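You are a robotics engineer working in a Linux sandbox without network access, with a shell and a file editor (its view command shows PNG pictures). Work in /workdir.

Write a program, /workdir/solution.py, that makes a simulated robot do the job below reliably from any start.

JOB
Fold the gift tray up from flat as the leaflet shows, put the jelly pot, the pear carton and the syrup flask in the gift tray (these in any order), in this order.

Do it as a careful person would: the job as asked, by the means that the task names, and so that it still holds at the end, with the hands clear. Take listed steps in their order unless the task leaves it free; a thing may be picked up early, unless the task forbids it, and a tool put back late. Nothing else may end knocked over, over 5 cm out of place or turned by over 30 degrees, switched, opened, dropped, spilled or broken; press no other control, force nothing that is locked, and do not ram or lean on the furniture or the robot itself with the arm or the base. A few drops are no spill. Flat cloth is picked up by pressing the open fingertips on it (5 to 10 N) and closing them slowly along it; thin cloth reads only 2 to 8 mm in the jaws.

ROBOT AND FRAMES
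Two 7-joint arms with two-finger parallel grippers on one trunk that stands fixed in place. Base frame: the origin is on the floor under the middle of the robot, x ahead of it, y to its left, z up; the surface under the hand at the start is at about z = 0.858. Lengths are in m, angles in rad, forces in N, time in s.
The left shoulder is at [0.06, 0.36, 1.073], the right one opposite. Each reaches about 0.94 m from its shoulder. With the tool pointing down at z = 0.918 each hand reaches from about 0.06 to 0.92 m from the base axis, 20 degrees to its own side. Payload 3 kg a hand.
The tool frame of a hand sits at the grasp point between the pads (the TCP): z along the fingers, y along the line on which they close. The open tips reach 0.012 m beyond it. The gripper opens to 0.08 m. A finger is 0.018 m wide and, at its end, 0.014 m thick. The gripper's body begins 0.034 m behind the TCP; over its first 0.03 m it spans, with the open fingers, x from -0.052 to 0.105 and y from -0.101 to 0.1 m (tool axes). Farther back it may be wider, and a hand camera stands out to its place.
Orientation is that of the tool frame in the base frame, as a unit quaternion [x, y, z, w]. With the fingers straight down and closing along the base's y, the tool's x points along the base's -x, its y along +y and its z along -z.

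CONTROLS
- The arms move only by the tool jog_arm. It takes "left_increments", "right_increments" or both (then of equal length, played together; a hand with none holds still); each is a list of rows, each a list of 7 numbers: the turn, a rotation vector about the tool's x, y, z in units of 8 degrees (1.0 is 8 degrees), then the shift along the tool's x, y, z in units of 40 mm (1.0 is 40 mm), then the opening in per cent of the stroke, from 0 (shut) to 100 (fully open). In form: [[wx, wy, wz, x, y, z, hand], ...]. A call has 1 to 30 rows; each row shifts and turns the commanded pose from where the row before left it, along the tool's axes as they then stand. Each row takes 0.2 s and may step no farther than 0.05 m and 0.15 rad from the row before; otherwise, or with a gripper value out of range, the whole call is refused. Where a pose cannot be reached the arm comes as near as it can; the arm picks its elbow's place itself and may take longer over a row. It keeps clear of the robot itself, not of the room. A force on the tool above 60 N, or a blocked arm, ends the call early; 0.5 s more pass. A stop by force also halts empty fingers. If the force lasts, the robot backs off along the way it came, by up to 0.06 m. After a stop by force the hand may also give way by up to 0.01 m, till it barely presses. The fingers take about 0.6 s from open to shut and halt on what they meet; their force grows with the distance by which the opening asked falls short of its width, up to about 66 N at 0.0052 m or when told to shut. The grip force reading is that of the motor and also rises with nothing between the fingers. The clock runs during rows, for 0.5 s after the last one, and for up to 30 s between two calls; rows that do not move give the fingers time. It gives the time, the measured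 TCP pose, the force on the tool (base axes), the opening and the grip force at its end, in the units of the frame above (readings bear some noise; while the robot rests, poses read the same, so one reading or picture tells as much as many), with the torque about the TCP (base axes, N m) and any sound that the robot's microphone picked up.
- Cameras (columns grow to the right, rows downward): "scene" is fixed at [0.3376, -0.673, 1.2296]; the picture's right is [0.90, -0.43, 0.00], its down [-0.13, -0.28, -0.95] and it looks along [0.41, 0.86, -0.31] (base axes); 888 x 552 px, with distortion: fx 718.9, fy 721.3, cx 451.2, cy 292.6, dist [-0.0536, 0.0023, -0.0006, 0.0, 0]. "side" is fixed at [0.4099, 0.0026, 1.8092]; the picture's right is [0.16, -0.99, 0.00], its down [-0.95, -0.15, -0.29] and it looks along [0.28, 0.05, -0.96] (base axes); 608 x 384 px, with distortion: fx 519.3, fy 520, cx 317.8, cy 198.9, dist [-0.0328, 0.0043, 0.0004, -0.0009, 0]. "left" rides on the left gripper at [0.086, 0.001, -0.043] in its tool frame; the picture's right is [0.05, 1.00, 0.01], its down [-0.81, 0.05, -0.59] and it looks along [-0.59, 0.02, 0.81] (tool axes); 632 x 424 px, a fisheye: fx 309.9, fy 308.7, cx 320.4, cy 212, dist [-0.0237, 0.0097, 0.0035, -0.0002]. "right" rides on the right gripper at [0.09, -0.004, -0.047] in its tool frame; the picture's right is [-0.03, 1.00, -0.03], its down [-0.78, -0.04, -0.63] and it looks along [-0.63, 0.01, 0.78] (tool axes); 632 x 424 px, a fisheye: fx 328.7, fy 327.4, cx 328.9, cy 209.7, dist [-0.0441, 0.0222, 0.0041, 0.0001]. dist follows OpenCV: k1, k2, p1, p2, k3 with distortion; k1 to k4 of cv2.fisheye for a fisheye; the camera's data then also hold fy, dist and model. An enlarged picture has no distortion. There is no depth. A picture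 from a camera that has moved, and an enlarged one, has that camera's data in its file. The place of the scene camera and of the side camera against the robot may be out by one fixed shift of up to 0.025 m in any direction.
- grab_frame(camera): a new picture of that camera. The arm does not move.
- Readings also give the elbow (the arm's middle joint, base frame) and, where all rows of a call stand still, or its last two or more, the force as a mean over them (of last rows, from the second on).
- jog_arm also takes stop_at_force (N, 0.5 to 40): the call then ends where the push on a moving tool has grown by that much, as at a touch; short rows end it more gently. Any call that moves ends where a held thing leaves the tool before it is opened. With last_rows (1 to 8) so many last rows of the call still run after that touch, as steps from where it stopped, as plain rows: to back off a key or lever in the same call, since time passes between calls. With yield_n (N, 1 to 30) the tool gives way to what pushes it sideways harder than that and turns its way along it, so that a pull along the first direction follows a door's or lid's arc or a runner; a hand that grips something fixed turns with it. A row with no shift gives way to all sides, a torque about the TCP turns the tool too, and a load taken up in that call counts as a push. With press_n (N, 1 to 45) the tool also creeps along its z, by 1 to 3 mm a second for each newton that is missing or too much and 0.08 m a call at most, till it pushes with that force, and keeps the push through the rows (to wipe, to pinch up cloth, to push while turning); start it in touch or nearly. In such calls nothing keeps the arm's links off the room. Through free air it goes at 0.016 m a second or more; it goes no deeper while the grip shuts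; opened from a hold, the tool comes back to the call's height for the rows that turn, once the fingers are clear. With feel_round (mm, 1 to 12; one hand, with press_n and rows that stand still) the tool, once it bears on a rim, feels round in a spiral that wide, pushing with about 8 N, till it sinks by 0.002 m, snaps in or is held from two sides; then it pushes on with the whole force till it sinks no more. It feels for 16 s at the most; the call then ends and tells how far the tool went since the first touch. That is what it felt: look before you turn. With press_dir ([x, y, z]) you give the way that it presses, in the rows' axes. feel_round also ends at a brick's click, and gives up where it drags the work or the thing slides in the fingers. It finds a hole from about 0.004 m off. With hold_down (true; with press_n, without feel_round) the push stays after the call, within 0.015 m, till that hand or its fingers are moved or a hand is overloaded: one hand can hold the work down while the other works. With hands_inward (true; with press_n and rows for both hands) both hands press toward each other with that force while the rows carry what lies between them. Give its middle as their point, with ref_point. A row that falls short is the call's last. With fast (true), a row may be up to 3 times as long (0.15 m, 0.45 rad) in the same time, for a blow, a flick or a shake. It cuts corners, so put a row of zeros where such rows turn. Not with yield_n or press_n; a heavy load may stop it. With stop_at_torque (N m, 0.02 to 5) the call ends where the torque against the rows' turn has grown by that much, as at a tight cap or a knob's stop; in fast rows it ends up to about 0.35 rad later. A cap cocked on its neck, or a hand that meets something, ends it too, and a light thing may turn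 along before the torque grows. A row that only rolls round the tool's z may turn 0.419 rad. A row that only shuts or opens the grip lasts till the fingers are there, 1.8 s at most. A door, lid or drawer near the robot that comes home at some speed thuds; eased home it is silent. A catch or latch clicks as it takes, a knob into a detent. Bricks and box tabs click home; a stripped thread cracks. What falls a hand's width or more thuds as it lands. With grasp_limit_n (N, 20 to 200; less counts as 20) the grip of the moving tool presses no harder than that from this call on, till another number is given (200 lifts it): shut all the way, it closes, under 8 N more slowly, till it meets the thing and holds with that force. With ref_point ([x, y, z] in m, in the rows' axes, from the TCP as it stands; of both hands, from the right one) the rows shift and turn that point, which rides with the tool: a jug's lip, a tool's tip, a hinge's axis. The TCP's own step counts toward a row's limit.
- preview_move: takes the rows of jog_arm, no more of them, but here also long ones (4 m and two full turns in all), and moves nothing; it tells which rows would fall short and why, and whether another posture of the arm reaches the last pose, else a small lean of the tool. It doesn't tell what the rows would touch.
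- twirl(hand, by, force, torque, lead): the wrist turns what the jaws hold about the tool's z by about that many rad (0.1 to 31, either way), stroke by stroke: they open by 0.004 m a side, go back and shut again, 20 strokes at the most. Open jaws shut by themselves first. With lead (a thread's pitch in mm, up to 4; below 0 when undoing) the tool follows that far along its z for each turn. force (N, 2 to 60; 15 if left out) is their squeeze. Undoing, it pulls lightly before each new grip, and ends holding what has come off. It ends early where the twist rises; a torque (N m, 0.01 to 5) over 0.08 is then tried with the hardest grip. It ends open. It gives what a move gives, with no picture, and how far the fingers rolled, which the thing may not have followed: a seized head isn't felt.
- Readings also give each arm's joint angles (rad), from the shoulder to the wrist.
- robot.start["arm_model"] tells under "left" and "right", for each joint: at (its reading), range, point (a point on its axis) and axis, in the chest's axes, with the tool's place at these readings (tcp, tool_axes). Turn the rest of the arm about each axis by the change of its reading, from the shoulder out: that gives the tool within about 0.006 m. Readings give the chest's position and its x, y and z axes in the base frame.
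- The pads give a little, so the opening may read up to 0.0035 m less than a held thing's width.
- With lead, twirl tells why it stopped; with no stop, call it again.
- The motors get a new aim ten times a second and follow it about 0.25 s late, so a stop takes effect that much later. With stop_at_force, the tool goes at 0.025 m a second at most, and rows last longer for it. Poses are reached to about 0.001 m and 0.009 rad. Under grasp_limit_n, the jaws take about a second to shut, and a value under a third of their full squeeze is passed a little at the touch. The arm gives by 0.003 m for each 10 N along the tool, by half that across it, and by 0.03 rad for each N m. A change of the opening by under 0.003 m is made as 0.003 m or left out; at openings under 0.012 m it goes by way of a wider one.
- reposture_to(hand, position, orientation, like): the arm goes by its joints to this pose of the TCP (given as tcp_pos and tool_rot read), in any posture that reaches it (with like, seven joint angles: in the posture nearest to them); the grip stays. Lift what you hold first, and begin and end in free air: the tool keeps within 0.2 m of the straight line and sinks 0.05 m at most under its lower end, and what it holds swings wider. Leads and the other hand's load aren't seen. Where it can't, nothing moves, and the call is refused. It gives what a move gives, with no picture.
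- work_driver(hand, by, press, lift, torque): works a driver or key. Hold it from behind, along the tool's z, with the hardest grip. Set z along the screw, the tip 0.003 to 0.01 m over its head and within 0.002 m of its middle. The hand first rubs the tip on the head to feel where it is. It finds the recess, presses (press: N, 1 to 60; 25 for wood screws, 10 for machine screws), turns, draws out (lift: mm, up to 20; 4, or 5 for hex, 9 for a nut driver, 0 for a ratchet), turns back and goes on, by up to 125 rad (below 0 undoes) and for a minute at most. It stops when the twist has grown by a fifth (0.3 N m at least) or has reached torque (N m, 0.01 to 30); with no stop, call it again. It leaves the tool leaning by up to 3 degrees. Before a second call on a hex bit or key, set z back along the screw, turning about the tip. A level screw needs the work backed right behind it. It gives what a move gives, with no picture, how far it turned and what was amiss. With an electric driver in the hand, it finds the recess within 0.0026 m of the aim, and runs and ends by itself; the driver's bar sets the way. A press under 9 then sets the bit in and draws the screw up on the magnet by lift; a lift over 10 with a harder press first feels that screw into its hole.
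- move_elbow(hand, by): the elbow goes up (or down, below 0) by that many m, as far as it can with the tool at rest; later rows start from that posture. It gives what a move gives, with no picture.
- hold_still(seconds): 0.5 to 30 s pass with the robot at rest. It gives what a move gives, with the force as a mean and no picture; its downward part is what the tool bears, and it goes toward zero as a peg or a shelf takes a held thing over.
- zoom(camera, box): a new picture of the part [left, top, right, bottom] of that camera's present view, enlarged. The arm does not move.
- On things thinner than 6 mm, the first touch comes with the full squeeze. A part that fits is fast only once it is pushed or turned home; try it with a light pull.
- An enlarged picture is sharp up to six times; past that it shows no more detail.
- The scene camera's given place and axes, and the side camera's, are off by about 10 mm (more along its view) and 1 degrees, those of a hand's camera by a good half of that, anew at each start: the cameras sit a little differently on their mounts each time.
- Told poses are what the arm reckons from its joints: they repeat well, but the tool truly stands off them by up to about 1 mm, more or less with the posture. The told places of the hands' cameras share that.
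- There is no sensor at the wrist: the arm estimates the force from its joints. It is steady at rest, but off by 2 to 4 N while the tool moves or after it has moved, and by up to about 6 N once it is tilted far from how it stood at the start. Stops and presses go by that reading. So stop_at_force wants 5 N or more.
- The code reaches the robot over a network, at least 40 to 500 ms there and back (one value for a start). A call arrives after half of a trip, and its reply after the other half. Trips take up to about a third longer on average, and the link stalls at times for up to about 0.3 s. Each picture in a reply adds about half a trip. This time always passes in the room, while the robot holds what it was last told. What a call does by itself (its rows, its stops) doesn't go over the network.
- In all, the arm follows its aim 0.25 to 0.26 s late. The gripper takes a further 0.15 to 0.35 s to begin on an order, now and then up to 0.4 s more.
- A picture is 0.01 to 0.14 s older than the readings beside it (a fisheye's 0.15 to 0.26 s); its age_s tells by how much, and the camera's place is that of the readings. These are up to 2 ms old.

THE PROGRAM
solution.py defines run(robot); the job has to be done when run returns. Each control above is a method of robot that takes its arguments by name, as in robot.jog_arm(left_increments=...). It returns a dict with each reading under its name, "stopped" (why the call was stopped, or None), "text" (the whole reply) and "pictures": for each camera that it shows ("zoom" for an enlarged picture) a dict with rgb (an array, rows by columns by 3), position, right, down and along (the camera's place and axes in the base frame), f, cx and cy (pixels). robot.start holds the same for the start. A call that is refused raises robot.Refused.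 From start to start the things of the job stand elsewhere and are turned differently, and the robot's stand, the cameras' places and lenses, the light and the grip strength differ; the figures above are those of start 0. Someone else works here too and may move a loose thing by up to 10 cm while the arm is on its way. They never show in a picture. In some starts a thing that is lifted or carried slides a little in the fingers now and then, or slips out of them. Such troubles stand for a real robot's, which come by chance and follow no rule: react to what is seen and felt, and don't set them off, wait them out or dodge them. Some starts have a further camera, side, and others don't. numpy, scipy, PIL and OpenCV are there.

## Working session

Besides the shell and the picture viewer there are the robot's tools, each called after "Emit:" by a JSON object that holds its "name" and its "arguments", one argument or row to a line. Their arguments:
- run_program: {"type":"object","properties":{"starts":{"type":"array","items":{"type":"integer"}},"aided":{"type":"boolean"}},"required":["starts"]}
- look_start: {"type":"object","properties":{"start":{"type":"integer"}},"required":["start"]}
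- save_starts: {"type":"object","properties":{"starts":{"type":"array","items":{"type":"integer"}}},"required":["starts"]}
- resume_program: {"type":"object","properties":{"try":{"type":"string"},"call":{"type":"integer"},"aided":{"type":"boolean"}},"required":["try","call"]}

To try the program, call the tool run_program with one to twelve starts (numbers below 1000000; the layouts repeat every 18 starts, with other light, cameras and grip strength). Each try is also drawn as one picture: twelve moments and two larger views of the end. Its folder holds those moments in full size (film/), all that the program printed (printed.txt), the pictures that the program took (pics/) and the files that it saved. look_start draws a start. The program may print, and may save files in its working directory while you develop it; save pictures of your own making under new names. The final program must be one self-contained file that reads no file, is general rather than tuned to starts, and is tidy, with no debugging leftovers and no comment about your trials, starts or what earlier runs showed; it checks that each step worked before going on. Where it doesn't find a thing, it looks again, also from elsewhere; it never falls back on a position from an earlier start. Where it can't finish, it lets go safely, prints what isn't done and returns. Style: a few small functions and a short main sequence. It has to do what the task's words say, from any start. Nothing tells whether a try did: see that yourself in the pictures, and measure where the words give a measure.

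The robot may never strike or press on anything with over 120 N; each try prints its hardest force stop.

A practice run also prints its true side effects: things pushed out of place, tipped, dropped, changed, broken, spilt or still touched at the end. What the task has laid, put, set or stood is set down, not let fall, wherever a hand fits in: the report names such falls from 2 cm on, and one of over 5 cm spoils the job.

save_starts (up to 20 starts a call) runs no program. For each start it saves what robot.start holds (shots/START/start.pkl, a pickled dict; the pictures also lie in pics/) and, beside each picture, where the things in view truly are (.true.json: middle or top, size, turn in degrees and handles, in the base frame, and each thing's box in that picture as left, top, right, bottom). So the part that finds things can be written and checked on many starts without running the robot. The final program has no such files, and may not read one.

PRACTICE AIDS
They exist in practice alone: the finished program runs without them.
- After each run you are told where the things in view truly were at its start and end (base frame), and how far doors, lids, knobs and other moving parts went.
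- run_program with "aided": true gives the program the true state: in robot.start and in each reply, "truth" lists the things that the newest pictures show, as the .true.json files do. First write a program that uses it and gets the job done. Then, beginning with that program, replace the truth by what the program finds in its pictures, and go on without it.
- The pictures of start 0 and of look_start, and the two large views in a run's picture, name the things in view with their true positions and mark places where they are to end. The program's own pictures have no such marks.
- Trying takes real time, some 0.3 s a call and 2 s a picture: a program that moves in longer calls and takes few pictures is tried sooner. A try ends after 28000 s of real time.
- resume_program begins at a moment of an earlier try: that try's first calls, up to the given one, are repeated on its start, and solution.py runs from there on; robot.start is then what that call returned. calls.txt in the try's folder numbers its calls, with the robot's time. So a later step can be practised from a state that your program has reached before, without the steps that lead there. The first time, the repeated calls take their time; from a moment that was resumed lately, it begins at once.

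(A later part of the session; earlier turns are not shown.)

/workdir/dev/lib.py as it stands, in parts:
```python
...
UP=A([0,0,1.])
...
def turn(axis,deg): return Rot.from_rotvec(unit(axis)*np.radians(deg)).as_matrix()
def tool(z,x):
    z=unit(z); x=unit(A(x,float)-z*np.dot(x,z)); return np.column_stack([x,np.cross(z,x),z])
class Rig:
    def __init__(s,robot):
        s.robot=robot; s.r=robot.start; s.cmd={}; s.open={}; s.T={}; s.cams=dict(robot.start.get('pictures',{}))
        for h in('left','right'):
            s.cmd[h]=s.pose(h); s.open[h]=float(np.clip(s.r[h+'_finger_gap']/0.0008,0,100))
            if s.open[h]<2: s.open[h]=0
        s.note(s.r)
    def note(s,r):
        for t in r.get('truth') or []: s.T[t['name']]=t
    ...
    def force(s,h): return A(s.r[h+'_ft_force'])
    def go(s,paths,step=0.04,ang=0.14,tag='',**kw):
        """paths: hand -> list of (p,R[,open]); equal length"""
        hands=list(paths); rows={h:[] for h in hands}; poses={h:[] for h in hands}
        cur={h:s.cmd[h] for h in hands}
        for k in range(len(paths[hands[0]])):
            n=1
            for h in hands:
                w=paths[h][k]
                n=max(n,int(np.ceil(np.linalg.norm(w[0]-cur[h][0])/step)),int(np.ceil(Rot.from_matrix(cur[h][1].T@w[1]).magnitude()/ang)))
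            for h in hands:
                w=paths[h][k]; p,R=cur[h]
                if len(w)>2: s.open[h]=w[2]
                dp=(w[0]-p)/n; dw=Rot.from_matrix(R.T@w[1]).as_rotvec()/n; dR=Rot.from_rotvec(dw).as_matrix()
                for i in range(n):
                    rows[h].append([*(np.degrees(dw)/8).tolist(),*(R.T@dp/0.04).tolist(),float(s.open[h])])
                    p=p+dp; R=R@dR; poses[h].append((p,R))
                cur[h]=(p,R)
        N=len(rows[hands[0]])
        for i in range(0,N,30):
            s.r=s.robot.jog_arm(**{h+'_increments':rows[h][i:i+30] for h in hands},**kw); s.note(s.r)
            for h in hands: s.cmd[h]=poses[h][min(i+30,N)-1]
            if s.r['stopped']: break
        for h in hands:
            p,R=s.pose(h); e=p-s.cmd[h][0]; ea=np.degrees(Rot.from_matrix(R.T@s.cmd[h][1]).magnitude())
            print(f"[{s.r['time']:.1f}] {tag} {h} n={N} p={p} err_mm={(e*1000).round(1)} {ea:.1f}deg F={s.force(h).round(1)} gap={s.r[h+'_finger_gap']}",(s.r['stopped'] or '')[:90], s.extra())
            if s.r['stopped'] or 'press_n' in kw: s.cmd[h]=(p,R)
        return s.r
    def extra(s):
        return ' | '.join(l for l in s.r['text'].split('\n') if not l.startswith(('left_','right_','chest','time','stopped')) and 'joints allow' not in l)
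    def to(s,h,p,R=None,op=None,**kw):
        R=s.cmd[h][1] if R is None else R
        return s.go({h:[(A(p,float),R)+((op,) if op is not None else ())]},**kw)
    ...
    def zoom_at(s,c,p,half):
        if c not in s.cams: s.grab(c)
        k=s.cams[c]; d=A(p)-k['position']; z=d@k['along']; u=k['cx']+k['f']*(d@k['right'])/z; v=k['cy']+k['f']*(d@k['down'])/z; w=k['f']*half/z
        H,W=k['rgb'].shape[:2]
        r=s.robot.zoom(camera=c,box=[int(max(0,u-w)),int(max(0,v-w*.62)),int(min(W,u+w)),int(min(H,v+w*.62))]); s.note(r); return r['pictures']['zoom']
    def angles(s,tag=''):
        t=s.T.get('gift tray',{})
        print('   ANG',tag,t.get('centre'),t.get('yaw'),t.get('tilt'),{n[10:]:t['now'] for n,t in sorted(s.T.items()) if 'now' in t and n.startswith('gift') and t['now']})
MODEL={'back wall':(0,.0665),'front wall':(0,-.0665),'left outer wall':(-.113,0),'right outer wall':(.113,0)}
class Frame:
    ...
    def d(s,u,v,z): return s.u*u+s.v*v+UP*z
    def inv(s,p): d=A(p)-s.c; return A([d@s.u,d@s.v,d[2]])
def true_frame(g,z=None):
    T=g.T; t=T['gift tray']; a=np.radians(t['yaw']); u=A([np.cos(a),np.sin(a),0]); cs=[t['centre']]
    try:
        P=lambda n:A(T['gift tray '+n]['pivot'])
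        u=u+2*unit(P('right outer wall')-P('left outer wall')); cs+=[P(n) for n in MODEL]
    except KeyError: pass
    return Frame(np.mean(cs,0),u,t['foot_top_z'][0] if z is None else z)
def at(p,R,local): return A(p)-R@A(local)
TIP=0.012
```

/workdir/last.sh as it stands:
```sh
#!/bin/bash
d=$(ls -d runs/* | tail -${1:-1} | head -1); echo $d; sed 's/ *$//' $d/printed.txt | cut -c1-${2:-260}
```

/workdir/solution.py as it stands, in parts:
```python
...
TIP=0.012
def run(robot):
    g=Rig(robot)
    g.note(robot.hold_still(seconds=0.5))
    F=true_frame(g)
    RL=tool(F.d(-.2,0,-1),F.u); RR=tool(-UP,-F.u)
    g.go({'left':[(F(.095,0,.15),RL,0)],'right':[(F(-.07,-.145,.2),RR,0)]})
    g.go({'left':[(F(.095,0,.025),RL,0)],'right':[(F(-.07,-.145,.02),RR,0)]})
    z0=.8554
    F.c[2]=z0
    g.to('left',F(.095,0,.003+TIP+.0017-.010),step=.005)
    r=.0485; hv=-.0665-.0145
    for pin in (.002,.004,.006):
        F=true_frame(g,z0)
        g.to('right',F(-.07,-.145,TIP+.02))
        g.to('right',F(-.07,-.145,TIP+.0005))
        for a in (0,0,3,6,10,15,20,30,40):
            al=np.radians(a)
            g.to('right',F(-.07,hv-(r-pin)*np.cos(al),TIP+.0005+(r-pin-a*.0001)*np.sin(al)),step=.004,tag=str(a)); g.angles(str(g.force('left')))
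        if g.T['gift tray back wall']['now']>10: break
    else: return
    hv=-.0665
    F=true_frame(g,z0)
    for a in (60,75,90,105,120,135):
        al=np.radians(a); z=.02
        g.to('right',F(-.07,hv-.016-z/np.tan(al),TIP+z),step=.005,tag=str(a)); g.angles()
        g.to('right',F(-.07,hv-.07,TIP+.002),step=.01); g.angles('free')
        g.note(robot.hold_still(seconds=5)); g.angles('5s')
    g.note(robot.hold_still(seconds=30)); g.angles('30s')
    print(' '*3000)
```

```bash
cd /workdir; ./last.sh
```

```text
runs/005_start2
[4.4]  left n=12 p=[0.5537 0.2982 1.0052] err_mm=[0.  0.3 0.2] 0.3deg F=[ 0.2 -0.2 -1. ] gap=0.0
[4.4]  right n=12 p=[0.4143 0.1274 1.0542] err_mm=[-0.2 -0.6 -0.8] 0.1deg F=[1.  2.3 1.4] gap=0.0
[6.2]  left n=5 p=[0.554  0.2978 0.8802] err_mm=[ 0.3 -0.1  0.2] 0.3deg F=[-0.7  0.1 -0.6] gap=0.0
[6.2]  right n=5 p=[0.4148 0.1278 0.8739] err_mm=[ 0.3 -0.2 -1.1] 0.2deg F=[-0.2  0.   0.4] gap=0.0
[7.7]  left n=4 p=[0.5534 0.2986 0.8719] err_mm=[-0.3  0.7  9.8] 0.4deg F=[-8.2 -0.5 21.3] gap=0.0
[8.6]  right n=1 p=[0.4137 0.1275 0.8871] err_mm=[-1.  -0.9 -0.3] 0.2deg F=[-0.6  0.3 -0.6] gap=0.0
[9.5]  right n=1 p=[0.4139 0.1281 0.8679] err_mm=[-0.8 -0.3  0. ] 0.3deg F=[-1.1  0.5  2.6] gap=0.0
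[11.3] 0 right n=5 p=[0.432  0.1287 0.8678] err_mm=[-0.2 -0.2 -0.1] 0.3deg F=[-0.2  1.1  0.2] gap=0.0
   ANG [-7.8 -0.6 21. ] [0.557, 0.203, 0.857] 92.0 0 {}
[12.2] 0 right n=1 p=[0.4318 0.1287 0.8677] err_mm=[-0.4 -0.2 -0.2] 0.3deg F=[-0.2  1.1 -0.1] gap=0.0
   ANG [-7.8 -0.6 21.3] [0.557, 0.203, 0.857] 92.0 0 {}
[13.1] 3 right n=1 p=[0.4312 0.1285 0.8699] err_mm=[-1.1 -0.4 -0.4] 0.3deg F=[-0.1  0.6  0.1] gap=0.0
   ANG [-7.6 -0.5 21.1] [0.557, 0.203, 0.857] 92.0 0 {}
[14.0] 6 right n=1 p=[0.4319 0.1287 0.8725] err_mm=[-0.6 -0.2 -0.2] 0.3deg F=[ 0.4 -0.2 -0.1] gap=0.0
   ANG [-7.4 -0.4 20.9] [0.557, 0.203, 0.857] 92.0 0 {}
[14.9] 10 right n=1 p=[0.4324 0.129  0.8758] err_mm=[-0.5  0.1 -0. ] 0.3deg F=[-1.2  0.7 -0.2] gap=0.0
   ANG [-7.3 -0.5 20.9] [0.557, 0.203, 0.857] 92.0 0 {}
[15.8] 15 right n=1 p=[0.4331 0.1285 0.8794] err_mm=[-0.7 -0.5 -0.1] 0.3deg F=[-0.9  1.3 -1.2] gap=0.0
   ANG [-7.4 -0.3 20.8] [0.557, 0.203, 0.857] 92.0 0 {}
[16.7] 20 right n=1 p=[0.4341 0.1289 0.8833] err_mm=[-0.9 -0.1  0.2] 0.3deg F=[-0.3  0.8 -1. ] gap=0.0
   ANG [-7.  -0.4 20.6] [0.557, 0.203, 0.857] 92.0 0 {}
[17.8] 30 right n=2 p=[0.4378 0.1294 0.8898] err_mm=[-0.7  0.3  0.1] 0.3deg F=[-0.3  0.2 -0.2] gap=0.0
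   ANG [-7.5 -0.5 21.6] [0.558, 0.203, 0.857] 92.0 0 {}
[18.9] 40 right n=2 p=[0.4424 0.1286 0.8952] err_mm=[-0.7 -0.7 -0. ] 0.3deg F=[-0.1  0.1 -0.3] gap=0.0
   ANG [-7.4 -0.3 21.2] [0.558, 0.203, 0.857] 92.0 0 {}
[19.8]  right n=1 p=[0.4147 0.1274 0.8874] err_mm=[-0.2 -1.  -0. ] 0.4deg F=[ 0.3 -0.3  1.2] gap=0.0
[20.6]  right n=1 p=[0.4138 0.1278 0.868 ] err_mm=[-1.1 -0.6  0.1] 0.3deg F=[-1.  -1.   1.3] gap=0.0
[22.3] 0 right n=5 p=[0.433  0.1284 0.868 ] err_mm=[-1.4 -0.6  0.1] 0.2deg F=[-4.4  1.3  0.1] gap=0.0
   ANG [-6.2 -0.8 20.9] [0.558, 0.203, 0.857] 92.0 0 {}
[23.2] 0 right n=1 p=[0.4331 0.1284 0.868 ] err_mm=[-1.3 -0.6  0.1] 0.2deg F=[-4.1  1.4  0.2] gap=0.0
   ANG [-6.2 -0.8 20.8] [0.558, 0.203, 0.857] 92.0 0 {}
[24.1] 3 right n=1 p=[0.4333 0.1281 0.8693] err_mm=[-1.2 -0.9 -0.9] 0.2deg F=[-3.1  0.4 -1.9] gap=0.0
   ANG [-6.  -0.8 20.7] [0.558, 0.203, 0.857] 92.0 0 {'back wall': 1.9}
[25.1] 6 right n=1 p=[0.4335 0.1285 0.8721] err_mm=[-1.2 -0.5 -0.4] 0.2deg F=[-2.7  0.9 -1.7] gap=0.0
   ANG [-4.8 -0.2 20.3] [0.559, 0.203, 0.857] 92.0 0 {'back wall': 2.4, 'right back ear': 0.1, 'right front ear': 0.3, 'right outer wall': 0.3}
[26.1] 10 right n=1 p=[0.4347 0.1289 0.8757] err_mm=[-0.4 -0.1  0.2] 0.3deg F=[-1.5  0.7  0.1] gap=0.0
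   ANG [-5.3 -0.1 20.6] [0.559, 0.203, 0.857] 92.0 0 {'back wall': 1.1, 'left outer wall': 0.1, 'right back ear': 0.1, 'right front ear': 0.3, 'right outer wall': 0.3}
[27.1] 15 right n=1 p=[0.4354 0.1294 0.8796] err_mm=[-0.5  0.4  0.6] 0.3deg F=[-1.3  0.7 -0.5] gap=0.0
   ANG [-5.5 -0.2 21.1] [0.559, 0.203, 0.857] 92.0 0 {'back wall': 1.1, 'left outer wall': 0.1, 'right back ear': 0.1, 'right front ear': 0.3, 'right outer wall': 0.3}
[28.0] 20 right n=1 p=[0.4365 0.1287 0.882 ] err_mm=[-0.6 -0.4 -0.4] 0.3deg F=[-1.8  0.7  0. ] gap=0.0
   ANG [-5.5  0.1 20.8] [0.559, 0.203, 0.857] 92.0 0 {'back wall': 1.1, 'left outer wall': 0.1, 'right back ear': 0.1, 'right front ear': 0.3, 'right outer wall': 0.3}
[29.1] 30 right n=2 p=[0.4401 0.1286 0.8888] err_mm=[-0.3 -0.6  0.1] 0.2deg F=[-1.4 -0.2  0.7] gap=0.0
   ANG [-5.4 -0.4 21.3] [0.559, 0.203, 0.857] 92.0 0 {'back wall': 1.1, 'left outer wall': 0.1, 'right back ear': 0.1, 'right front ear': 0.3, 'right outer wall': 0.3}
[30.2] 40 right n=2 p=[0.4444 0.1289 0.8944] err_mm=[-0.4 -0.4  0.5] 0.2deg F=[-2.5  0.9  2.3] gap=0.0
   ANG [-5.4 -0.5 21.2] [0.559, 0.203, 0.857] 92.0 0 {'back wall': 1.1, 'left outer wall': 0.1, 'right back ear': 0.1, 'right front ear': 0.3, 'right outer wall': 0.3}
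[31.1]  right n=1 p=[0.4164 0.1274 0.8873] err_mm=[ 0.  -0.5 -0.1] 0.4deg F=[-0.8  0.1  1.6] gap=0.0
[32.0]  right n=1 p=[0.4155 0.1277 0.8688] err_mm=[-0.9 -0.2  0.9] 0.3deg F=[ 0.3 -0.2  1.4] gap=0.0
[33.9] 0 right n=6 p=[0.4359 0.1278 0.8676] err_mm=[-1.9 -0.9 -0.3] 0.3deg F=[-4.7 -2.2  1.8] gap=0.0
   ANG [-3.8  0.1 20.7] [0.56, 0.203, 0.857] 93.0 0 {'back wall': 0.5, 'left outer wall': 0.1, 'right back ear': 0.1, 'right front ear': 0.3, 'right outer wall': 0.3}
[34.8] 0 right n=1 p=[0.4361 0.1277 0.8675] err_mm=[-1.7 -1.  -0.4] 0.3deg F=[-4.6 -2.3  2. ] gap=0.0
   ANG [-3.5  0.1 20.2] [0.56, 0.203, 0.857] 93.0 0 {'back wall': 0.5, 'left outer wall': 0.1, 'right back ear': 0.1, 'right front ear': 0.3, 'right outer wall': 0.3}
[35.6] 3 right n=1 p=[0.4365 0.1276 0.8688] err_mm=[-1.4 -1.1 -1.3] 0.3deg F=[-4.3 -2.  -0.1] gap=0.0
   ANG [-3.3  0.1 20.3] [0.56, 0.203, 0.857] 93.0 0 {'back wall': 1.8, 'left outer wall': 0.1, 'right back ear': 0.1, 'right front ear': 0.3, 'right outer wall': 0.3}
[36.5] 6 right n=1 p=[0.4368 0.1278 0.8706] err_mm=[-1.3 -0.9 -1.7] 0.3deg F=[-4.  -2.  -0.8] gap=0.0
   ANG [-3.   0.2 20. ] [0.561, 0.203, 0.857] 93.0 0 {'back wall': 2.9, 'left outer wall': 0.1, 'right back ear': 0.1, 'right front ear': 0.3, 'right outer wall': 0.3}
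[37.5] 10 right n=1 p=[0.438  0.1289 0.8748] err_mm=[-0.5  0.2 -0.3] 0.2deg F=[-0.7 -0.4  0.4] gap=0.0
   ANG [-3.8  0.7 21.2] [0.561, 0.203, 0.857] 93.0 0 {'back wall': 1.1, 'left back ear': -0.1, 'left outer wall': 0.1, 'right back ear': 0.2, 'right front ear': 0.4, 'right outer wall': 0.5}
[38.5] 15 right n=1 p=[0.4392 0.1283 0.878 ] err_mm=[-0.1 -0.4 -0.5] 0.3deg F=[ 0.9  0.  -0.8] gap=0.0
   ANG [-3.1  0.4 20.6] [0.561, 0.203, 0.857] 93.0 0 {'back wall': 1.1, 'left back ear': -0.1, 'left outer wall': 0.1, 'right back ear': 0.2, 'right front ear': 0.4, 'right outer wall': 0.5}
[39.4] 20 right n=1 p=[0.4393 0.1289 0.8819] err_mm=[-1.1  0.1  0.1] 0.3deg F=[ 1.2  0.1 -0.3] gap=0.0
   ANG [-2.8  0.4 20.2] [0.561, 0.203, 0.857] 93.0 0 {'back wall': 1.1, 'left back ear': -0.1, 'left outer wall': 0.1, 'right back ear': 0.2, 'right front ear': 0.4, 'right outer wall': 0.5}
[40.4] 30 right n=2 p=[0.4432 0.1286 0.8868] err_mm=[-0.3 -0.3 -0.9] 0.3deg F=[ 0.6 -0.4  0.1] gap=0.0
   ANG [-3.1  0.5 20.6] [0.561, 0.203, 0.857] 93.0 0 {'back wall': 1.1, 'left back ear': -0.1, 'left outer wall': 0.1, 'right back ear': 0.2, 'right front ear': 0.4, 'right outer wall': 0.5}
[41.5] 40 right n=2 p=[0.4472 0.129  0.8928] err_mm=[-0.6 -0.   0.2] 0.3deg F=[0.8 0.  1. ] gap=0.0
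   ANG [-2.9  0.4 20.6] [0.561, 0.203, 0.857] 93.0 0 {'back wall': 1.1, 'left back ear': -0.1, 'left outer wall': 0.1, 'right back ear': 0.2, 'right front ear': 0.4, 'right outer wall': 0.5}
```

```bash
cd /workdir; python3 - <<'E'
s=open('dev/lib.py').read()
s=s.replace("""{n[10:]:t['now'] for n,t in sorted(s.T.items()) if 'now' in t and n.startswith('gift') and t['now']})""","""' '.join(''.join(w[0] for w in n[10:].split())+'=%.0f'%t['now'] for n,t in sorted(s.T.items()) if 'now' in t and n.startswith('gift') and abs(t['now'])>.6))""")
s=s.replace("""p={p} err_mm={(e*1000).round(1)}""","""p={(s.F.inv(p)*1000).round(1) if hasattr(s,'F') else p} e={(e*1000).round(1)}""").replace("""gap={s.r[h+'_finger_gap']}\"""","""gap={s.r[h+'_finger_gap']} gf={s.r[h+'_grasp_force']}\"""")
s+='''
def run(robot):
    g=Rig(robot)
    try: main(g,robot)
    finally: print(' '*3000+'.')
'''
open('dev/lib.py','w').write(s)
E
cat > dev/e3.py <<'E'
def main(g,robot):
    g.note(robot.hold_still(seconds=0.5))
    z0=.8554
    g.F=F=true_frame(g,z0)
    def pose(al,w,press):
        R=turn(F.u,al)@tool(-UP,F.u)   # positive: top leans to +v
        sy=np.sign(R[:,1]@F.v)
        return at(F(0,-.115+.060+.014,.003-press),R,[0,sy*(w/2+.014),TIP]),R
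    p,R=pose(-2,.06,0); print(R[:,2]@F.v)
    g.to('left',p+[0,0,.1],R,.068/.0008)
    g.to('left',p+[0,0,.005],R)
    g.to('left',*pose(-2,.06,.007),step=.004)
    for w in (.062,.056):
        g.to('left',*pose(-2,.06,.007),w/.0008); g.angles()
    for al in (0,2,4,7,10,15,20,25):
        g.to('left',*pose(al,.06,.007),(.056 if al<15 else .052)/.0008,tag=str(al)); g.angles()
    g.zoom_at('scene',F(0,-.05,.02),.2)
    p,R=g.cmd['left']
    g.to('left',p,R,100); g.angles()
    g.to('left',p+[0,0,.1],R,100); g.angles()
    g.note(robot.hold_still(seconds=10)); g.angles('10s')
E
cat dev/lib.py dev/e3.py > solution.py
```

```text
(no output)
```

Emit:
{"name": "run_program", "arguments": {
  "starts": [2],
  "aided": true
}}

```text
start 2: the program ran to its end; ended at 32 s after 18 calls; force stops 0; side effects: none; picture: runs/006_start2/film.png
truly, at the start (base frame, m): gift tray middle [0.557, 0.203, 0.857], turned 92.0 degrees; jelly pot middle [0.495, -0.166, 0.898], turned 3.0 degrees; gift tray inside top [0.553, 0.203, 0.858], turned 92.0 degrees; pear carton middle [0.581, -0.178, 0.91], turned -6.0 degrees; syrup flask middle [0.669, -0.157, 0.932], turned 120.0 degrees; hazelnut cup middle [0.581, -0.334, 0.893], turned -138.0 degrees; gift tray right board middle [0.575, -0.169, 0.861], turned -91.0 degrees; muesli bowl middle [0.787, -0.409, 0.883], turned 51.0 degrees; oat cup middle [0.555, -0.445, 0.893], turned -84.0 degrees; gift tray right back ear middle [0.464, 0.339, 0.857], turned to 0.0 degrees (shut 90.0, open 0.0); gift tray back wall middle [0.467, 0.2, 0.857], turned to 0.0 degrees (shut 90.0, open 0.0); gift tray leaflet middle [0.876, -0.017, 0.988], turned -98.0 degrees; gift tray right outer wall middle [0.553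, 0.34, 0.857], turned to 0.0 degrees (shut 90.0, open 0.0); gift tray left inner wall middle [0.563, 0.011, 0.857], turned to 0.0 degrees (shut 90.0, open 0.0); gift tray right wall top middle [0.552, 0.368, 0.857], turned to 0.0 degrees (shut 90.0, open 0.0); gift tray right inner wall middle [0.551, 0.395, 0.857], turned to 0.0 degrees (shut 90.0, open 0.0)
truly, at the end (base frame, m): gift tray middle [0.57, 0.202, 0.857], turned 92.0 degrees; jelly pot middle [0.495, -0.166, 0.898], turned 3.0 degrees; gift tray inside top [0.566, 0.202, 0.858], turned 92.0 degrees; pear carton middle [0.581, -0.178, 0.91], turned -6.0 degrees; syrup flask middle [0.669, -0.157, 0.932], turned 120.0 degrees; gift tray back wall middle [0.479, 0.199, 0.857], turned to 0.8 degrees (shut 90.0, open 0.0); gift tray right back ear middle [0.476, 0.339, 0.857], turned to 0.0 degrees (shut 90.0, open 0.0); gift tray left back ear middle [0.485, 0.06, 0.857], turned to 0.0 degrees (shut 90.0, open 0.0); gift tray right outer wall middle [0.565, 0.34, 0.857], turned to 0.2 degrees (shut 90.0, open 0.0); gift tray left outer wall middle [0.575, 0.065, 0.857], turned to 0.0 degrees (shut 90.0, open 0.0); gift tray front wall middle [0.661, 0.205, 0.857], turned to 0.0 degrees (shut 90.0, open 0.0); gift tray right wall top middle [0.565, 0.367, 0.857], turned to -0.0 degrees (shut 90.0, open 0.0); gift tray left wall top middle [0.575, 0.038, 0.857], turned to -0.0 degrees (shut 90.0, open 0.0); gift tray right inner wall middle [0.564, 0.394, 0.857], turned to -0.0 degrees (shut 90.0, open 0.0); gift tray left inner wall middle [0.576, 0.011, 0.857], turned to -0.0 degrees (shut 90.0, open 0.0); gift tray right front ear middle [0.655, 0.345, 0.857], turned to 0.1 degrees (shut 90.0, open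 0.0)
truly, parts that move: gift tray right back ear turns from 90 (shut) to 0 (open) degrees: 0 at the start, 0 to 0 on the way, 0 at the end; gift tray back wall turns from 90 (shut) to 0 (open) degrees: 0 at the start, 0 to 0.8 on the way, 0.8 at the end; gift tray right outer wall turns from 90 (shut) to 0 (open) degrees: 0 at the start, 0 to 0.3 on the way, 0.2 at the end; gift tray left inner wall turns from 90 (shut) to 0 (open) degrees: 0 at the start, 0 to 0 on the way, -0 at the end; gift tray right wall top turns from 90 (shut) to 0 (open) degrees: 0 at the start, 0 to 0 on the way, -0 at the end; gift tray right inner wall turns from 90 (shut) to 0 (open) degrees: 0 at the start, 0 to 0 on the way, -0 at the end; gift tray left back ear turns from 90 (shut) to 0 (open) degrees: 0 at the start, 0 to 0 on the way, 0 at the end; gift tray left outer wall turns from 90 (shut) to 0 (open) degrees: 0 at the start, 0 to 0 on the way, 0 at the end
                                                                                                                                                                                                                                                                                                                                                                                                                                                                                                                                                                                                                                                                                                                                                                                                                                                                                                                                                                                                                                                                                                                                                                                                                                                                                                                                                                                                                                                                                        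                                                                                                                                                                                                                                                                                                                                                                                                                                                                                                                                                                                                                                                                                                                                                                                                                                                                                                                                                                                                                                                                                                          .
```

```bash
cd /workdir; ./last.sh
```

```text
runs/006_start2
0.03489949670250096
[4.1]  left n=11 p=[ -0.2 -86.1 113.7] e=[-0.7 -0.2  0.2] 0.3deg F=[ 0.1 -0.4  1.1] gap=0.0681 gf=0.1
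[5.4]  left n=3 p=[ -0.2 -85.2  18.9] e=[ 0.2 -0.2  0.4] 0.2deg F=[0.8 0.9 0. ] gap=0.0681 gf=0.0
[6.7]  left n=3 p=[ -0.  -85.5  13.6] e=[-0.1 -0.   7.1] 0.2deg F=[-5.1  3.9 16.8] gap=0.0678 gf=0.1
[8.0]  left n=1 p=[ -0.4 -84.5  13.6] e=[ 0.9 -0.3  7.1] 0.1deg F=[-3.5  3.3 16.5] gap=0.0624 gf=1.3
   ANG  [0.556, 0.203, 0.857] 92.0 0
[9.1]  left n=1 p=[ -0.5 -84.4  13.7] e=[ 1.  -0.4  7.2] 0.2deg F=[-1.5  2.1 15.7] gap=0.0564 gf=0.1
   ANG  [0.559, 0.203, 0.857] 92.0 0
[9.9] 0 left n=1 p=[ -0.7 -84.3  14.3] e=[ 0.7 -0.6  6.3] 0.8deg F=[ 0.   1.2 12.2] gap=0.0564 gf=0.0
   ANG  [0.559, 0.203, 0.857] 92.0 0 bw=1
[10.9] 2 left n=1 p=[ -0.4 -83.9  15.5] e=[ 0.7 -0.3  6. ] 1.0deg F=[-1.8  1.6 11.2] gap=0.0561 gf=0.1
   ANG  [0.559, 0.203, 0.857] 92.0 0 bw=1
[11.8] 4 left n=1 p=[ -0.5 -83.3  16.5] e=[ 0.8 -0.5  5.5] 1.1deg F=[-1.2  0.9 11.2] gap=0.0558 gf=0.0
   ANG  [0.559, 0.203, 0.857] 92.0 0 bw=1
[12.7] 7 left n=1 p=[ -0.5 -82.5  18.4] e=[ 0.8 -0.5  5.1] 0.8deg F=[-2.2  0.5  9.4] gap=0.0561 gf=0.0
   ANG  [0.559, 0.203, 0.857] 92.0 0 bw=1
[13.6] 10 left n=1 p=[ -0.5 -81.7  20.4] e=[ 0.6 -0.4  4.9] 1.0deg F=[-1.   0.5  9.2] gap=0.0558 gf=0.1
   ANG  [0.559, 0.203, 0.857] 92.0 0 bw=1
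[15.0] 15 left n=1 p=[ -0.5 -79.2  23.4] e=[ 1.2 -0.5  4.4] 0.8deg F=[2.3 1.9 8.4] gap=0.0519 gf=0.0
   ANG  [0.558, 0.203, 0.857] 92.0 0 bw=1
[15.9] 20 left n=1 p=[ -0.5 -77.3  26.6] e=[ 1.  -0.5  4.3] 0.7deg F=[ 1.5 -0.5  9.4] gap=0.0516 gf=0.1
   ANG  [0.558, 0.203, 0.857] 92.0 0 bw=1
[16.8] 25 left n=1 p=[ -0.4 -74.7  29.7] e=[ 1.2 -0.4  4.2] 0.8deg F=[0.4 0.7 8.4] gap=0.0516 gf=0.1
   ANG  [0.558, 0.203, 0.857] 92.0 0 bw=1
[19.5]  left n=1 p=[ -1.1 -74.5  34.1] e=[ 1.4 -1.1  8.6] 1.7deg F=[-3.  -0.4  9.5] gap=0.0786 gf=0.1
   ANG  [0.57, 0.202, 0.857] 92.0 0 bw=1
[20.8]  left n=3 p=[  0.5 -76.4 125.8] e=[-0.6  0.4  0.3] 0.3deg F=[ 1.  -0.9 -1.2] gap=0.0798 gf=0.1
   ANG  [0.57, 0.202, 0.857] 92.0 0 bw=1
   ANG 10s [0.57, 0.202, 0.857] 92.0 0 bw=1
                                                                                                                                                                                                                                                                    
```

```bash
cd /workdir; sed -i "s/print(' '\*3000+'.')/print('\\\\n'*3000+'.')/" dev/lib.py; sed -i "s/| cut/| grep -v '^\$' | cut/" last.sh
cat > dev/e4.py <<'E'
def main(g,robot):
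    g.note(robot.hold_still(seconds=0.5))
    z0=.8554
    g.F=F=true_frame(g,z0)
    RL=tool(-UP,-F.v); RR=tool(F.d(0,-.45,-1),-F.v)
    g.go({'left':[(F(0,-.14,.15),RL,0)],'right':[(F(0,.05,.2),RR,100)]})
    g.go({'left':[(F(0,-.14,.02),RL,0)],'right':[(F(0,.05,.025),RR,100)]})
    g.to('right',F(0,.05,.003+TIP+.0025-.011),step=.005)
    r=.0485; hv=-.0665-.009
    g.to('left',F(0,-.14,TIP+.0005))
    pin=.005
    for a in (0,3,6,10,15,20,30,40):
        al=np.radians(a)
        g.to('left',F(0,hv-(r-pin)*np.cos(al),TIP+.0005+(r-pin-a*.0001)*np.sin(al)),step=.004,tag=str(a)); g.angles(str(g.force('right')))
    g.zoom_at('scene',F(0,-.05,.06),.25)
    if g.T['gift tray back wall']['now']<10: return
    hv=-.0665
    for a in (45,60,75,90,105):
        al=np.radians(a); z=.025
        g.to('left',F(0,hv-.0105-(.042 if a<90 else z)/np.tan(al),TIP+z),step=.005,tag=str(a)); g.angles()
        g.to('left',F(0,hv-.07,TIP+.002),step=.01); g.angles('free')
        g.note(robot.hold_still(seconds=5)); g.angles('5s')
    g.note(robot.hold_still(seconds=30)); g.angles('30s')
E
cat dev/lib.py dev/e4.py > solution.py
```

```text
(no output)
```

Emit:
{"name": "run_program", "arguments": {
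  "starts": [2],
  "aided": true
}}

```text
start 2: the program ran to its end; ended at 17 s after 14 calls; force stops 0; side effects: none; picture: runs/007_start2/film.png
truly, at the start (base frame, m): gift tray middle [0.557, 0.203, 0.857], turned 92.0 degrees; jelly pot middle [0.495, -0.166, 0.898], turned 3.0 degrees; gift tray inside top [0.553, 0.203, 0.858], turned 92.0 degrees; pear carton middle [0.581, -0.178, 0.91], turned -6.0 degrees; syrup flask middle [0.669, -0.157, 0.932], turned 120.0 degrees; hazelnut cup middle [0.581, -0.334, 0.893], turned -138.0 degrees; gift tray right board middle [0.575, -0.169, 0.861], turned -91.0 degrees; muesli bowl middle [0.787, -0.409, 0.883], turned 51.0 degrees; oat cup middle [0.555, -0.445, 0.893], turned -84.0 degrees; gift tray right back ear middle [0.464, 0.339, 0.857], turned to 0.0 degrees (shut 90.0, open 0.0); gift tray back wall middle [0.467, 0.2, 0.857], turned to 0.0 degrees (shut 90.0, open 0.0); gift tray leaflet middle [0.876, -0.017, 0.988], turned -98.0 degrees; gift tray right outer wall middle [0.553, 0.34, 0.857], turned to 0.0 degrees (shut 90.0, open 0.0); gift tray left inner wall middle [0.563, 0.011, 0.857], turned to 0.0 degrees (shut 90.0, open 0.0); gift tray right wall top middle [0.552, 0.368, 0.857], turned to 0.0 degrees (shut 90.0, open 0.0); gift tray right inner wall middle [0.551, 0.395, 0.857], turned to 0.0 degrees (shut 90.0, open 0.0)
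truly, at the end (base frame, m): gift tray middle [0.557, 0.203, 0.857], turned 92.0 degrees; jelly pot middle [0.495, -0.166, 0.898], turned 3.0 degrees; gift tray inside top [0.553, 0.203, 0.858], turned 92.0 degrees; pear carton middle [0.581, -0.178, 0.91], turned -6.0 degrees; syrup flask middle [0.669, -0.157, 0.932], turned 120.0 degrees; gift tray left front ear middle [0.651, 0.066, 0.857], turned to 0.0 degrees (shut 90.0, open 0.0); gift tray back wall middle [0.467, 0.2, 0.857], turned to 0.0 degrees (shut 90.0, open 0.0); gift tray left outer wall middle [0.561, 0.065, 0.857], turned to 0.0 degrees (shut 90.0, open 0.0); gift tray left wall top middle [0.562, 0.038, 0.857], turned to 0.0 degrees (shut 90.0, open 0.0); gift tray front wall middle [0.648, 0.206, 0.857], turned to 0.0 degrees (shut 90.0, open 0.0); gift tray left inner wall middle [0.563, 0.011, 0.857], turned to 0.0 degrees (shut 90.0, open 0.0); gift tray right back ear middle [0.464, 0.339, 0.857], turned to 0.0 degrees (shut 90.0, open 0.0); gift tray left back ear middle [0.472, 0.061, 0.857], turned to 0.0 degrees (shut 90.0, open 0.0); gift tray right outer wall middle [0.553, 0.34, 0.857], turned to 0.0 degrees (shut 90.0, open 0.0); gift tray right wall top middle [0.552, 0.368, 0.857], turned to 0.0 degrees (shut 90.0, open 0.0); gift tray right inner wall middle [0.551, 0.395, 0.857], turned to 0.0 degrees (shut 90.0, open 0.0)
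truly, parts that move: gift tray right back ear turns from 90 (shut) to 0 (open) degrees: 0 at the start, 0 to 0 on the way, 0 at the end; gift tray back wall turns from 90 (shut) to 0 (open) degrees: 0 at the start, 0 to 0 on the way, 0 at the end; gift tray right outer wall turns from 90 (shut) to 0 (open) degrees: 0 at the start, 0 to 0 on the way, 0 at the end; gift tray left inner wall turns from 90 (shut) to 0 (open) degrees: 0 at the start, 0 to 0 on the way, 0 at the end; gift tray right wall top turns from 90 (shut) to 0 (open) degrees: 0 at the start, 0 to 0 on the way, 0 at the end; gift tray right inner wall turns from 90 (shut) to 0 (open) degrees: 0 at the start, 0 to 0 on the way, 0 at the end; gift tray left front ear turns from 90 (shut) to 0 (open) degrees: 0 at the start, 0 to 0 on the way, 0 at the end; gift tray left outer wall turns from 90 (shut) to 0 (open) degrees: 0 at the start, 0 to 0 on the way, 0 at the end








































































































































































































































































































































































































































































































































































































































































































































































































































































































































































































































































































































































































































































































































































































































































































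

























































































































































































































































































































































































































































































































































































































































































































































































































































































































































































































































































.
```

```bash
cd /workdir; ./last.sh
```

```text
runs/007_start2
[3.9]  left n=11 p=[  13.  -133.8  183.8] e=[ 5.7 13.2 33.8] 0.5deg F=[-0.5 -0.5  0.3] gap=0.0 gf=23.8  right hand out of reach, approached as far as the arm can: row 9 (row 9: the arm is stretched; short by 0.034 m and 0.035 rad)
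[3.9]  right n=11 p=[-111.    57.5  215.2] e=[  11.3 -110.6   15.2] 6.4deg F=[ 0.9 -0.1  0.7] gap=0.0801 gf=0.0  right hand out of reach, approached as far as the arm can: row 9 (row 9: the arm is stretched; short by 0.034 m and 0.035 rad)
[5.7]  left n=5 p=[  13.1 -134.5   54. ] e=[ 5.  13.3 34. ] 0.6deg F=[ 0.1 -1.   1. ] gap=0.0 gf=23.6
[5.7]  right n=5 p=[-112.    76.3   41.5] e=[  30.2 -111.    16.5] 6.2deg F=[-2.2  0.4  1.1] gap=0.0801 gf=0.1
[7.2]  right n=4 p=[-111.8   78.7   21.8] e=[  32.6 -110.7   15.3] 6.2deg F=[0.5 2.1 0.4] gap=0.0801 gf=0.1
[8.1]  left n=1 p=[  13.  -133.8   45.6] e=[ 5.7 13.2 33.1] 0.5deg F=[0.4 0.1 0.6] gap=0.0 gf=23.6
[10.0] 0 left n=6 p=[  13.  -113.2   45.8] e=[ 5.3 13.2 33.3] 0.5deg F=[ 1.4 -0.9 -0.7] gap=0.0 gf=23.2
   ANG [0.3 2.1 0.3] [0.557, 0.203, 0.857] 92.0 0
[10.9] 3 left n=1 p=[  12.9 -112.6   48.4] e=[ 5.9 13.2 33.6] 0.5deg F=[ 0.9 -0.6 -0.5] gap=0.0 gf=23.6
   ANG [0.6 2.2 0.1] [0.557, 0.203, 0.857] 92.0 0
[11.8] 6 left n=1 p=[  12.9 -112.6   50.4] e=[ 5.7 13.1 33.4] 0.6deg F=[ 1.  -0.5 -0.6] gap=0.0 gf=23.5
   ANG [0.5 2.2 0.4] [0.557, 0.203, 0.857] 92.0 0
[12.7] 10 left n=1 p=[  13.4 -112.    53.6] e=[ 5.9 13.6 33.7] 0.6deg F=[ 0.5 -0.7 -0.8] gap=0.0 gf=23.3
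   ANG [0.3 2.1 0.3] [0.557, 0.203, 0.857] 92.0 0
[13.6] 15 left n=1 p=[  12.3 -111.7   56.7] e=[ 5.3 12.5 33.3] 0.6deg F=[ 0.9 -0.5 -0.8] gap=0.0 gf=23.4
   ANG [0.3 2.3 0.4] [0.557, 0.203, 0.857] 92.0 0
[14.5] 20 left n=1 p=[  12.9 -110.    60.2] e=[ 5.9 13.2 33.5] 0.6deg F=[ 1.   0.1 -1.1] gap=0.0 gf=23.5
   ANG [0.6 2.2 0.2] [0.557, 0.203, 0.857] 92.0 0
[15.6] 30 left n=2 p=[  13.2 -107.    66.3] e=[ 5.7 13.4 33.5] 0.6deg F=[ 1.  -0.7 -1. ] gap=0.0 gf=23.5
   ANG [0.5 2.3 0.3] [0.557, 0.203, 0.857] 92.0 0
[16.7] 40 left n=2 p=[  12.6 -102.5   71.2] e=[ 5.9 12.8 33.3] 0.5deg F=[ 1.   0.  -1.3] gap=0.0 gf=23.3
   ANG [0.5 2.2 0.5] [0.557, 0.203, 0.857] 92.0 0
.
```

```bash
cd /workdir; sed -i "s/print('\\\\n'\*3000+'.')/print(' '*3000+'.')/" dev/lib.py
python3 - <<'E'
s=open('dev/lib.py').read()
s=s.replace("if s.r['stopped']: break","if s.r['stopped'] or 'out of reach' in s.r['text']: break")
s=s.replace("        return s.r\n    def extra","        if 'out of reach' in s.r['text']: raise RuntimeError('reach')\n        return s.r\n    def extra")
s=s.replace("    try: main(g,robot)\n","    try: main(g,robot)\n    except RuntimeError as e: print('ERR',e)\n")
open('dev/lib.py','w').write(s)
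s=open('dev/e4.py').read()
s=s.replace("'left'","'X'").replace("'right'","'left'").replace("'X'","'right'")
open('dev/e4.py','w').write(s)
E
cat dev/lib.py dev/e4.py > solution.py
```

```text
(no output)
```

Emit:
{"name": "run_program", "arguments": {
  "starts": [2],
  "aided": true
}}

```text
start 2: the program ran to its end; ended at 19 s after 13 calls; force stops 0; side effects: gift tray is still touched; picture: runs/008_start2/film.png
truly, at the start (base frame, m): gift tray middle [0.557, 0.203, 0.857], turned 92.0 degrees; jelly pot middle [0.495, -0.166, 0.898], turned 3.0 degrees; gift tray inside top [0.553, 0.203, 0.858], turned 92.0 degrees; pear carton middle [0.581, -0.178, 0.91], turned -6.0 degrees; syrup flask middle [0.669, -0.157, 0.932], turned 120.0 degrees; hazelnut cup middle [0.581, -0.334, 0.893], turned -138.0 degrees; gift tray right board middle [0.575, -0.169, 0.861], turned -91.0 degrees; muesli bowl middle [0.787, -0.409, 0.883], turned 51.0 degrees; oat cup middle [0.555, -0.445, 0.893], turned -84.0 degrees; gift tray right back ear middle [0.464, 0.339, 0.857], turned to 0.0 degrees (shut 90.0, open 0.0); gift tray back wall middle [0.467, 0.2, 0.857], turned to 0.0 degrees (shut 90.0, open 0.0); gift tray leaflet middle [0.876, -0.017, 0.988], turned -98.0 degrees; gift tray right outer wall middle [0.553, 0.34, 0.857], turned to 0.0 degrees (shut 90.0, open 0.0); gift tray left inner wall middle [0.563, 0.011, 0.857], turned to 0.0 degrees (shut 90.0, open 0.0); gift tray right wall top middle [0.552, 0.368, 0.857], turned to 0.0 degrees (shut 90.0, open 0.0); gift tray right inner wall middle [0.551, 0.395, 0.857], turned to 0.0 degrees (shut 90.0, open 0.0)
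truly, at the end (base frame, m): gift tray middle [0.559, 0.203, 0.857], turned 92.0 degrees; jelly pot middle [0.495, -0.166, 0.898], turned 3.0 degrees; gift tray inside top [0.555, 0.203, 0.858], turned 92.0 degrees; pear carton middle [0.581, -0.178, 0.91], turned -6.0 degrees; syrup flask middle [0.669, -0.157, 0.932], turned 120.0 degrees; gift tray back wall middle [0.469, 0.2, 0.857], turned to 1.4 degrees (shut 90.0, open 0.0); gift tray front wall middle [0.65, 0.205, 0.857], turned to 0.1 degrees (shut 90.0, open 0.0); gift tray left back ear middle [0.474, 0.061, 0.857], turned to -0.0 degrees (shut 90.0, open 0.0); gift tray right back ear middle [0.466, 0.339, 0.857], turned to 0.0 degrees (shut 90.0, open 0.0); gift tray right front ear middle [0.644, 0.345, 0.857], turned to 0.0 degrees (shut 90.0, open 0.0); gift tray left front ear middle [0.653, 0.066, 0.857], turned to 0.0 degrees (shut 90.0, open 0.0); gift tray right outer wall middle [0.555, 0.34, 0.857], turned to 0.0 degrees (shut 90.0, open 0.0); gift tray left outer wall middle [0.563, 0.065, 0.857], turned to 0.0 degrees (shut 90.0, open 0.0); gift tray right wall top middle [0.554, 0.368, 0.857], turned to -0.0 degrees (shut 90.0, open 0.0); gift tray left wall top middle [0.564, 0.038, 0.857], turned to -0.0 degrees (shut 90.0, open 0.0); gift tray right inner wall middle [0.554, 0.394, 0.857], turned to -0.0 degrees (shut 90.0, open 0.0)
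truly, parts that move: gift tray right back ear turns from 90 (shut) to 0 (open) degrees: 0 at the start, 0 to 0 on the way, 0 at the end; gift tray back wall turns from 90 (shut) to 0 (open) degrees: 0 at the start, 0 to 2.9 on the way, 1.4 at the end; gift tray right outer wall turns from 90 (shut) to 0 (open) degrees: 0 at the start, 0 to 0 on the way, 0 at the end; gift tray left inner wall turns from 90 (shut) to 0 (open) degrees: 0 at the start, 0 to 0 on the way, 0 at the end; gift tray right wall top turns from 90 (shut) to 0 (open) degrees: 0 at the start, 0 to 0 on the way, -0 at the end; gift tray right inner wall turns from 90 (shut) to 0 (open) degrees: 0 at the start, 0 to 0 on the way, -0 at the end; gift tray front wall turns from 90 (shut) to 0 (open) degrees: 0 at the start, 0 to 0.1 on the way, 0.1 at the end; gift tray left back ear turns from 90 (shut) to 0 (open) degrees: 0 at the start, 0 to 0 on the way, -0 at the end
                                                                                                                                                                                                                                                                                                                                                                                                                                                                                                                                                                                                                                                                                                                                                                                                                                                                                                                                                                                                                                                                                                                                                                                                                                                                                                                                                                                                                                                                                                   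                                                                                                                                                                                                                                                                                                                                                                                                                                                                                                                                                                                                                                                                                                                                                                                                                                                                                                                                                                                                                                                                                               .
```

```bash
cd /workdir; ./last.sh
```

```text
runs/008_start2
[4.8]  right n=13 p=[   0.2 -139.9  150.2] e=[0.1 0.2 0.2] 0.4deg F=[-1.1  0.4  1. ] gap=0.0 gf=23.4
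[4.8]  left n=13 p=[ -0.2  49.9 200.4] e=[-0.1 -0.2  0.4] 0.3deg F=[-0.4 -0.3  0.6] gap=0.0801 gf=0.1
[6.5]  right n=5 p=[   0.4 -139.7   20.2] e=[0.3 0.4 0.2] 0.2deg F=[-1.6  1.1  1.3] gap=0.0 gf=23.2
[6.5]  left n=5 p=[-0.1 50.2 25.7] e=[ 0.2 -0.   0.7] 0.3deg F=[ 0.4 -0.2  0.5] gap=0.0801 gf=0.0
[8.0]  left n=4 p=[ 0.  50.4 17.5] e=[ 0.4  0.1 11. ] 0.3deg F=[-9.1  3.3 24. ] gap=0.0801 gf=0.0
[8.9]  right n=1 p=[   0.5 -140.7   12.7] e=[-0.7  0.5  0.2] 0.2deg F=[-0.2  0.6  2. ] gap=0.0 gf=23.4
[10.9] 0 right n=6 p=[   0.5 -121.2   12.7] e=[-2.2  0.5  0.2] 0.3deg F=[-5.2 -0.7  2.3] gap=0.0 gf=23.5
   ANG [-4.1  2.4 22.4] [0.559, 0.203, 0.857] 92.0 0
[11.8] 3 right n=1 p=[   0.5 -121.1   13.8] e=[-2.1  0.5 -1. ] 0.4deg F=[-3.3  0.4 -1.3] gap=0.0 gf=23.6
   ANG [-4.   2.1 22.1] [0.559, 0.203, 0.857] 92.0 0 bw=1
[12.7] 6 right n=1 p=[   0.5 -121.    16. ] e=[-2.2  0.4 -1. ] 0.4deg F=[-3.4 -0.1 -2.3] gap=0.0 gf=23.4
   ANG [-3.8  2.1 22.1] [0.559, 0.203, 0.857] 92.0 0 bw=3
[13.6] 10 right n=1 p=[   0.4 -118.3   20.2] e=[0.1 0.4 0.3] 0.2deg F=[ 1.4  0.4 -0.3] gap=0.0 gf=23.6
   ANG [-3.8  2.2 21.8] [0.559, 0.203, 0.857] 92.0 0 bw=1
[14.5] 15 right n=1 p=[  -0.5 -117.8   24. ] e=[-0.3 -0.5  0.6] 0.2deg F=[2.2 1.1 0.4] gap=0.0 gf=23.3
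   ANG [-4.1  2.2 22.4] [0.559, 0.203, 0.857] 92.0 0 bw=1
[15.4] 20 right n=1 p=[  -0.  -117.1   27.3] e=[-0.7 -0.   0.6] 0.2deg F=[1.8 0.7 0. ] gap=0.0 gf=23.8
   ANG [-3.7  2.1 22. ] [0.559, 0.203, 0.857] 92.0 0 bw=1
[17.6] 30 right n=2 p=[   0.4 -113.9   32.7] e=[-0.7  0.3 -0. ] 0.2deg F=[-0.2 -0.1  0. ] gap=0.0 gf=22.9
   ANG [-3.6  1.9 22. ] [0.559, 0.203, 0.857] 92.0 0 bw=1
[18.6] 40 right n=2 p=[   0.3 -113.9   32.4] e=[-5.   0.1 -5.5] 0.2deg F=[-0.6 -0.1 -0.1] gap=0.0 gf=23.4  right hand out of reach, approached as far as the arm can: row 1 (row 1: the arm would meet the other arm; short by 0.003 m and 0.0 rad)
ERR reach
                                                                                                                                                                                                                                                                    
```

```bash
cd /workdir; cat > dev/e4.py <<'E'
def main(g,robot):
    g.note(robot.hold_still(seconds=0.5))
    z0=.8554
    g.F=F=true_frame(g,z0)
    RL=tool(F.d(.0,0,-1),-F.v); RR=tool(F.d(0,-.45,-1),-F.v)
    U=-.045
    g.go({'right':[(F(U,-.14,.15),RL,0)],'left':[(F(0.02,.05,.2),RR,100)]})
    g.go({'right':[(F(U,-.14,.02),RL,0)],'left':[(F(0.02,.05,.025),RR,100)]})
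    g.to('left',F(0.02,.05,.003+TIP+.0025-.005),step=.005)
    g.to('left',F(0.02,.043,.003+TIP+.0025-.016),step=.005)
    r=.0485; hv=-.0665-.009
    g.to('right',F(U,-.14,TIP+.0005))
    pin=.008
    for a in (0,3,6,9,12,15,20,25,30,40):
        al=np.radians(a)
        g.to('right',F(U,hv-r*np.cos(al)+pin*(1-a/60),TIP+.0005+r*np.sin(al)),step=.004,tag=str(a)); g.angles(str(g.force('left')))
    g.zoom_at('scene',F(0,-.05,.06),.25)
    if g.T['gift tray back wall']['now']<10: return
    g.to('right',F(U,hv-.07,TIP+.02),step=.01); g.angles('free')
    g.note(robot.hold_still(seconds=5)); g.angles('5s')
    g.note(robot.hold_still(seconds=30)); g.angles('30s')
E
cat dev/lib.py dev/e4.py > solution.py
```

```text
(no output)
```

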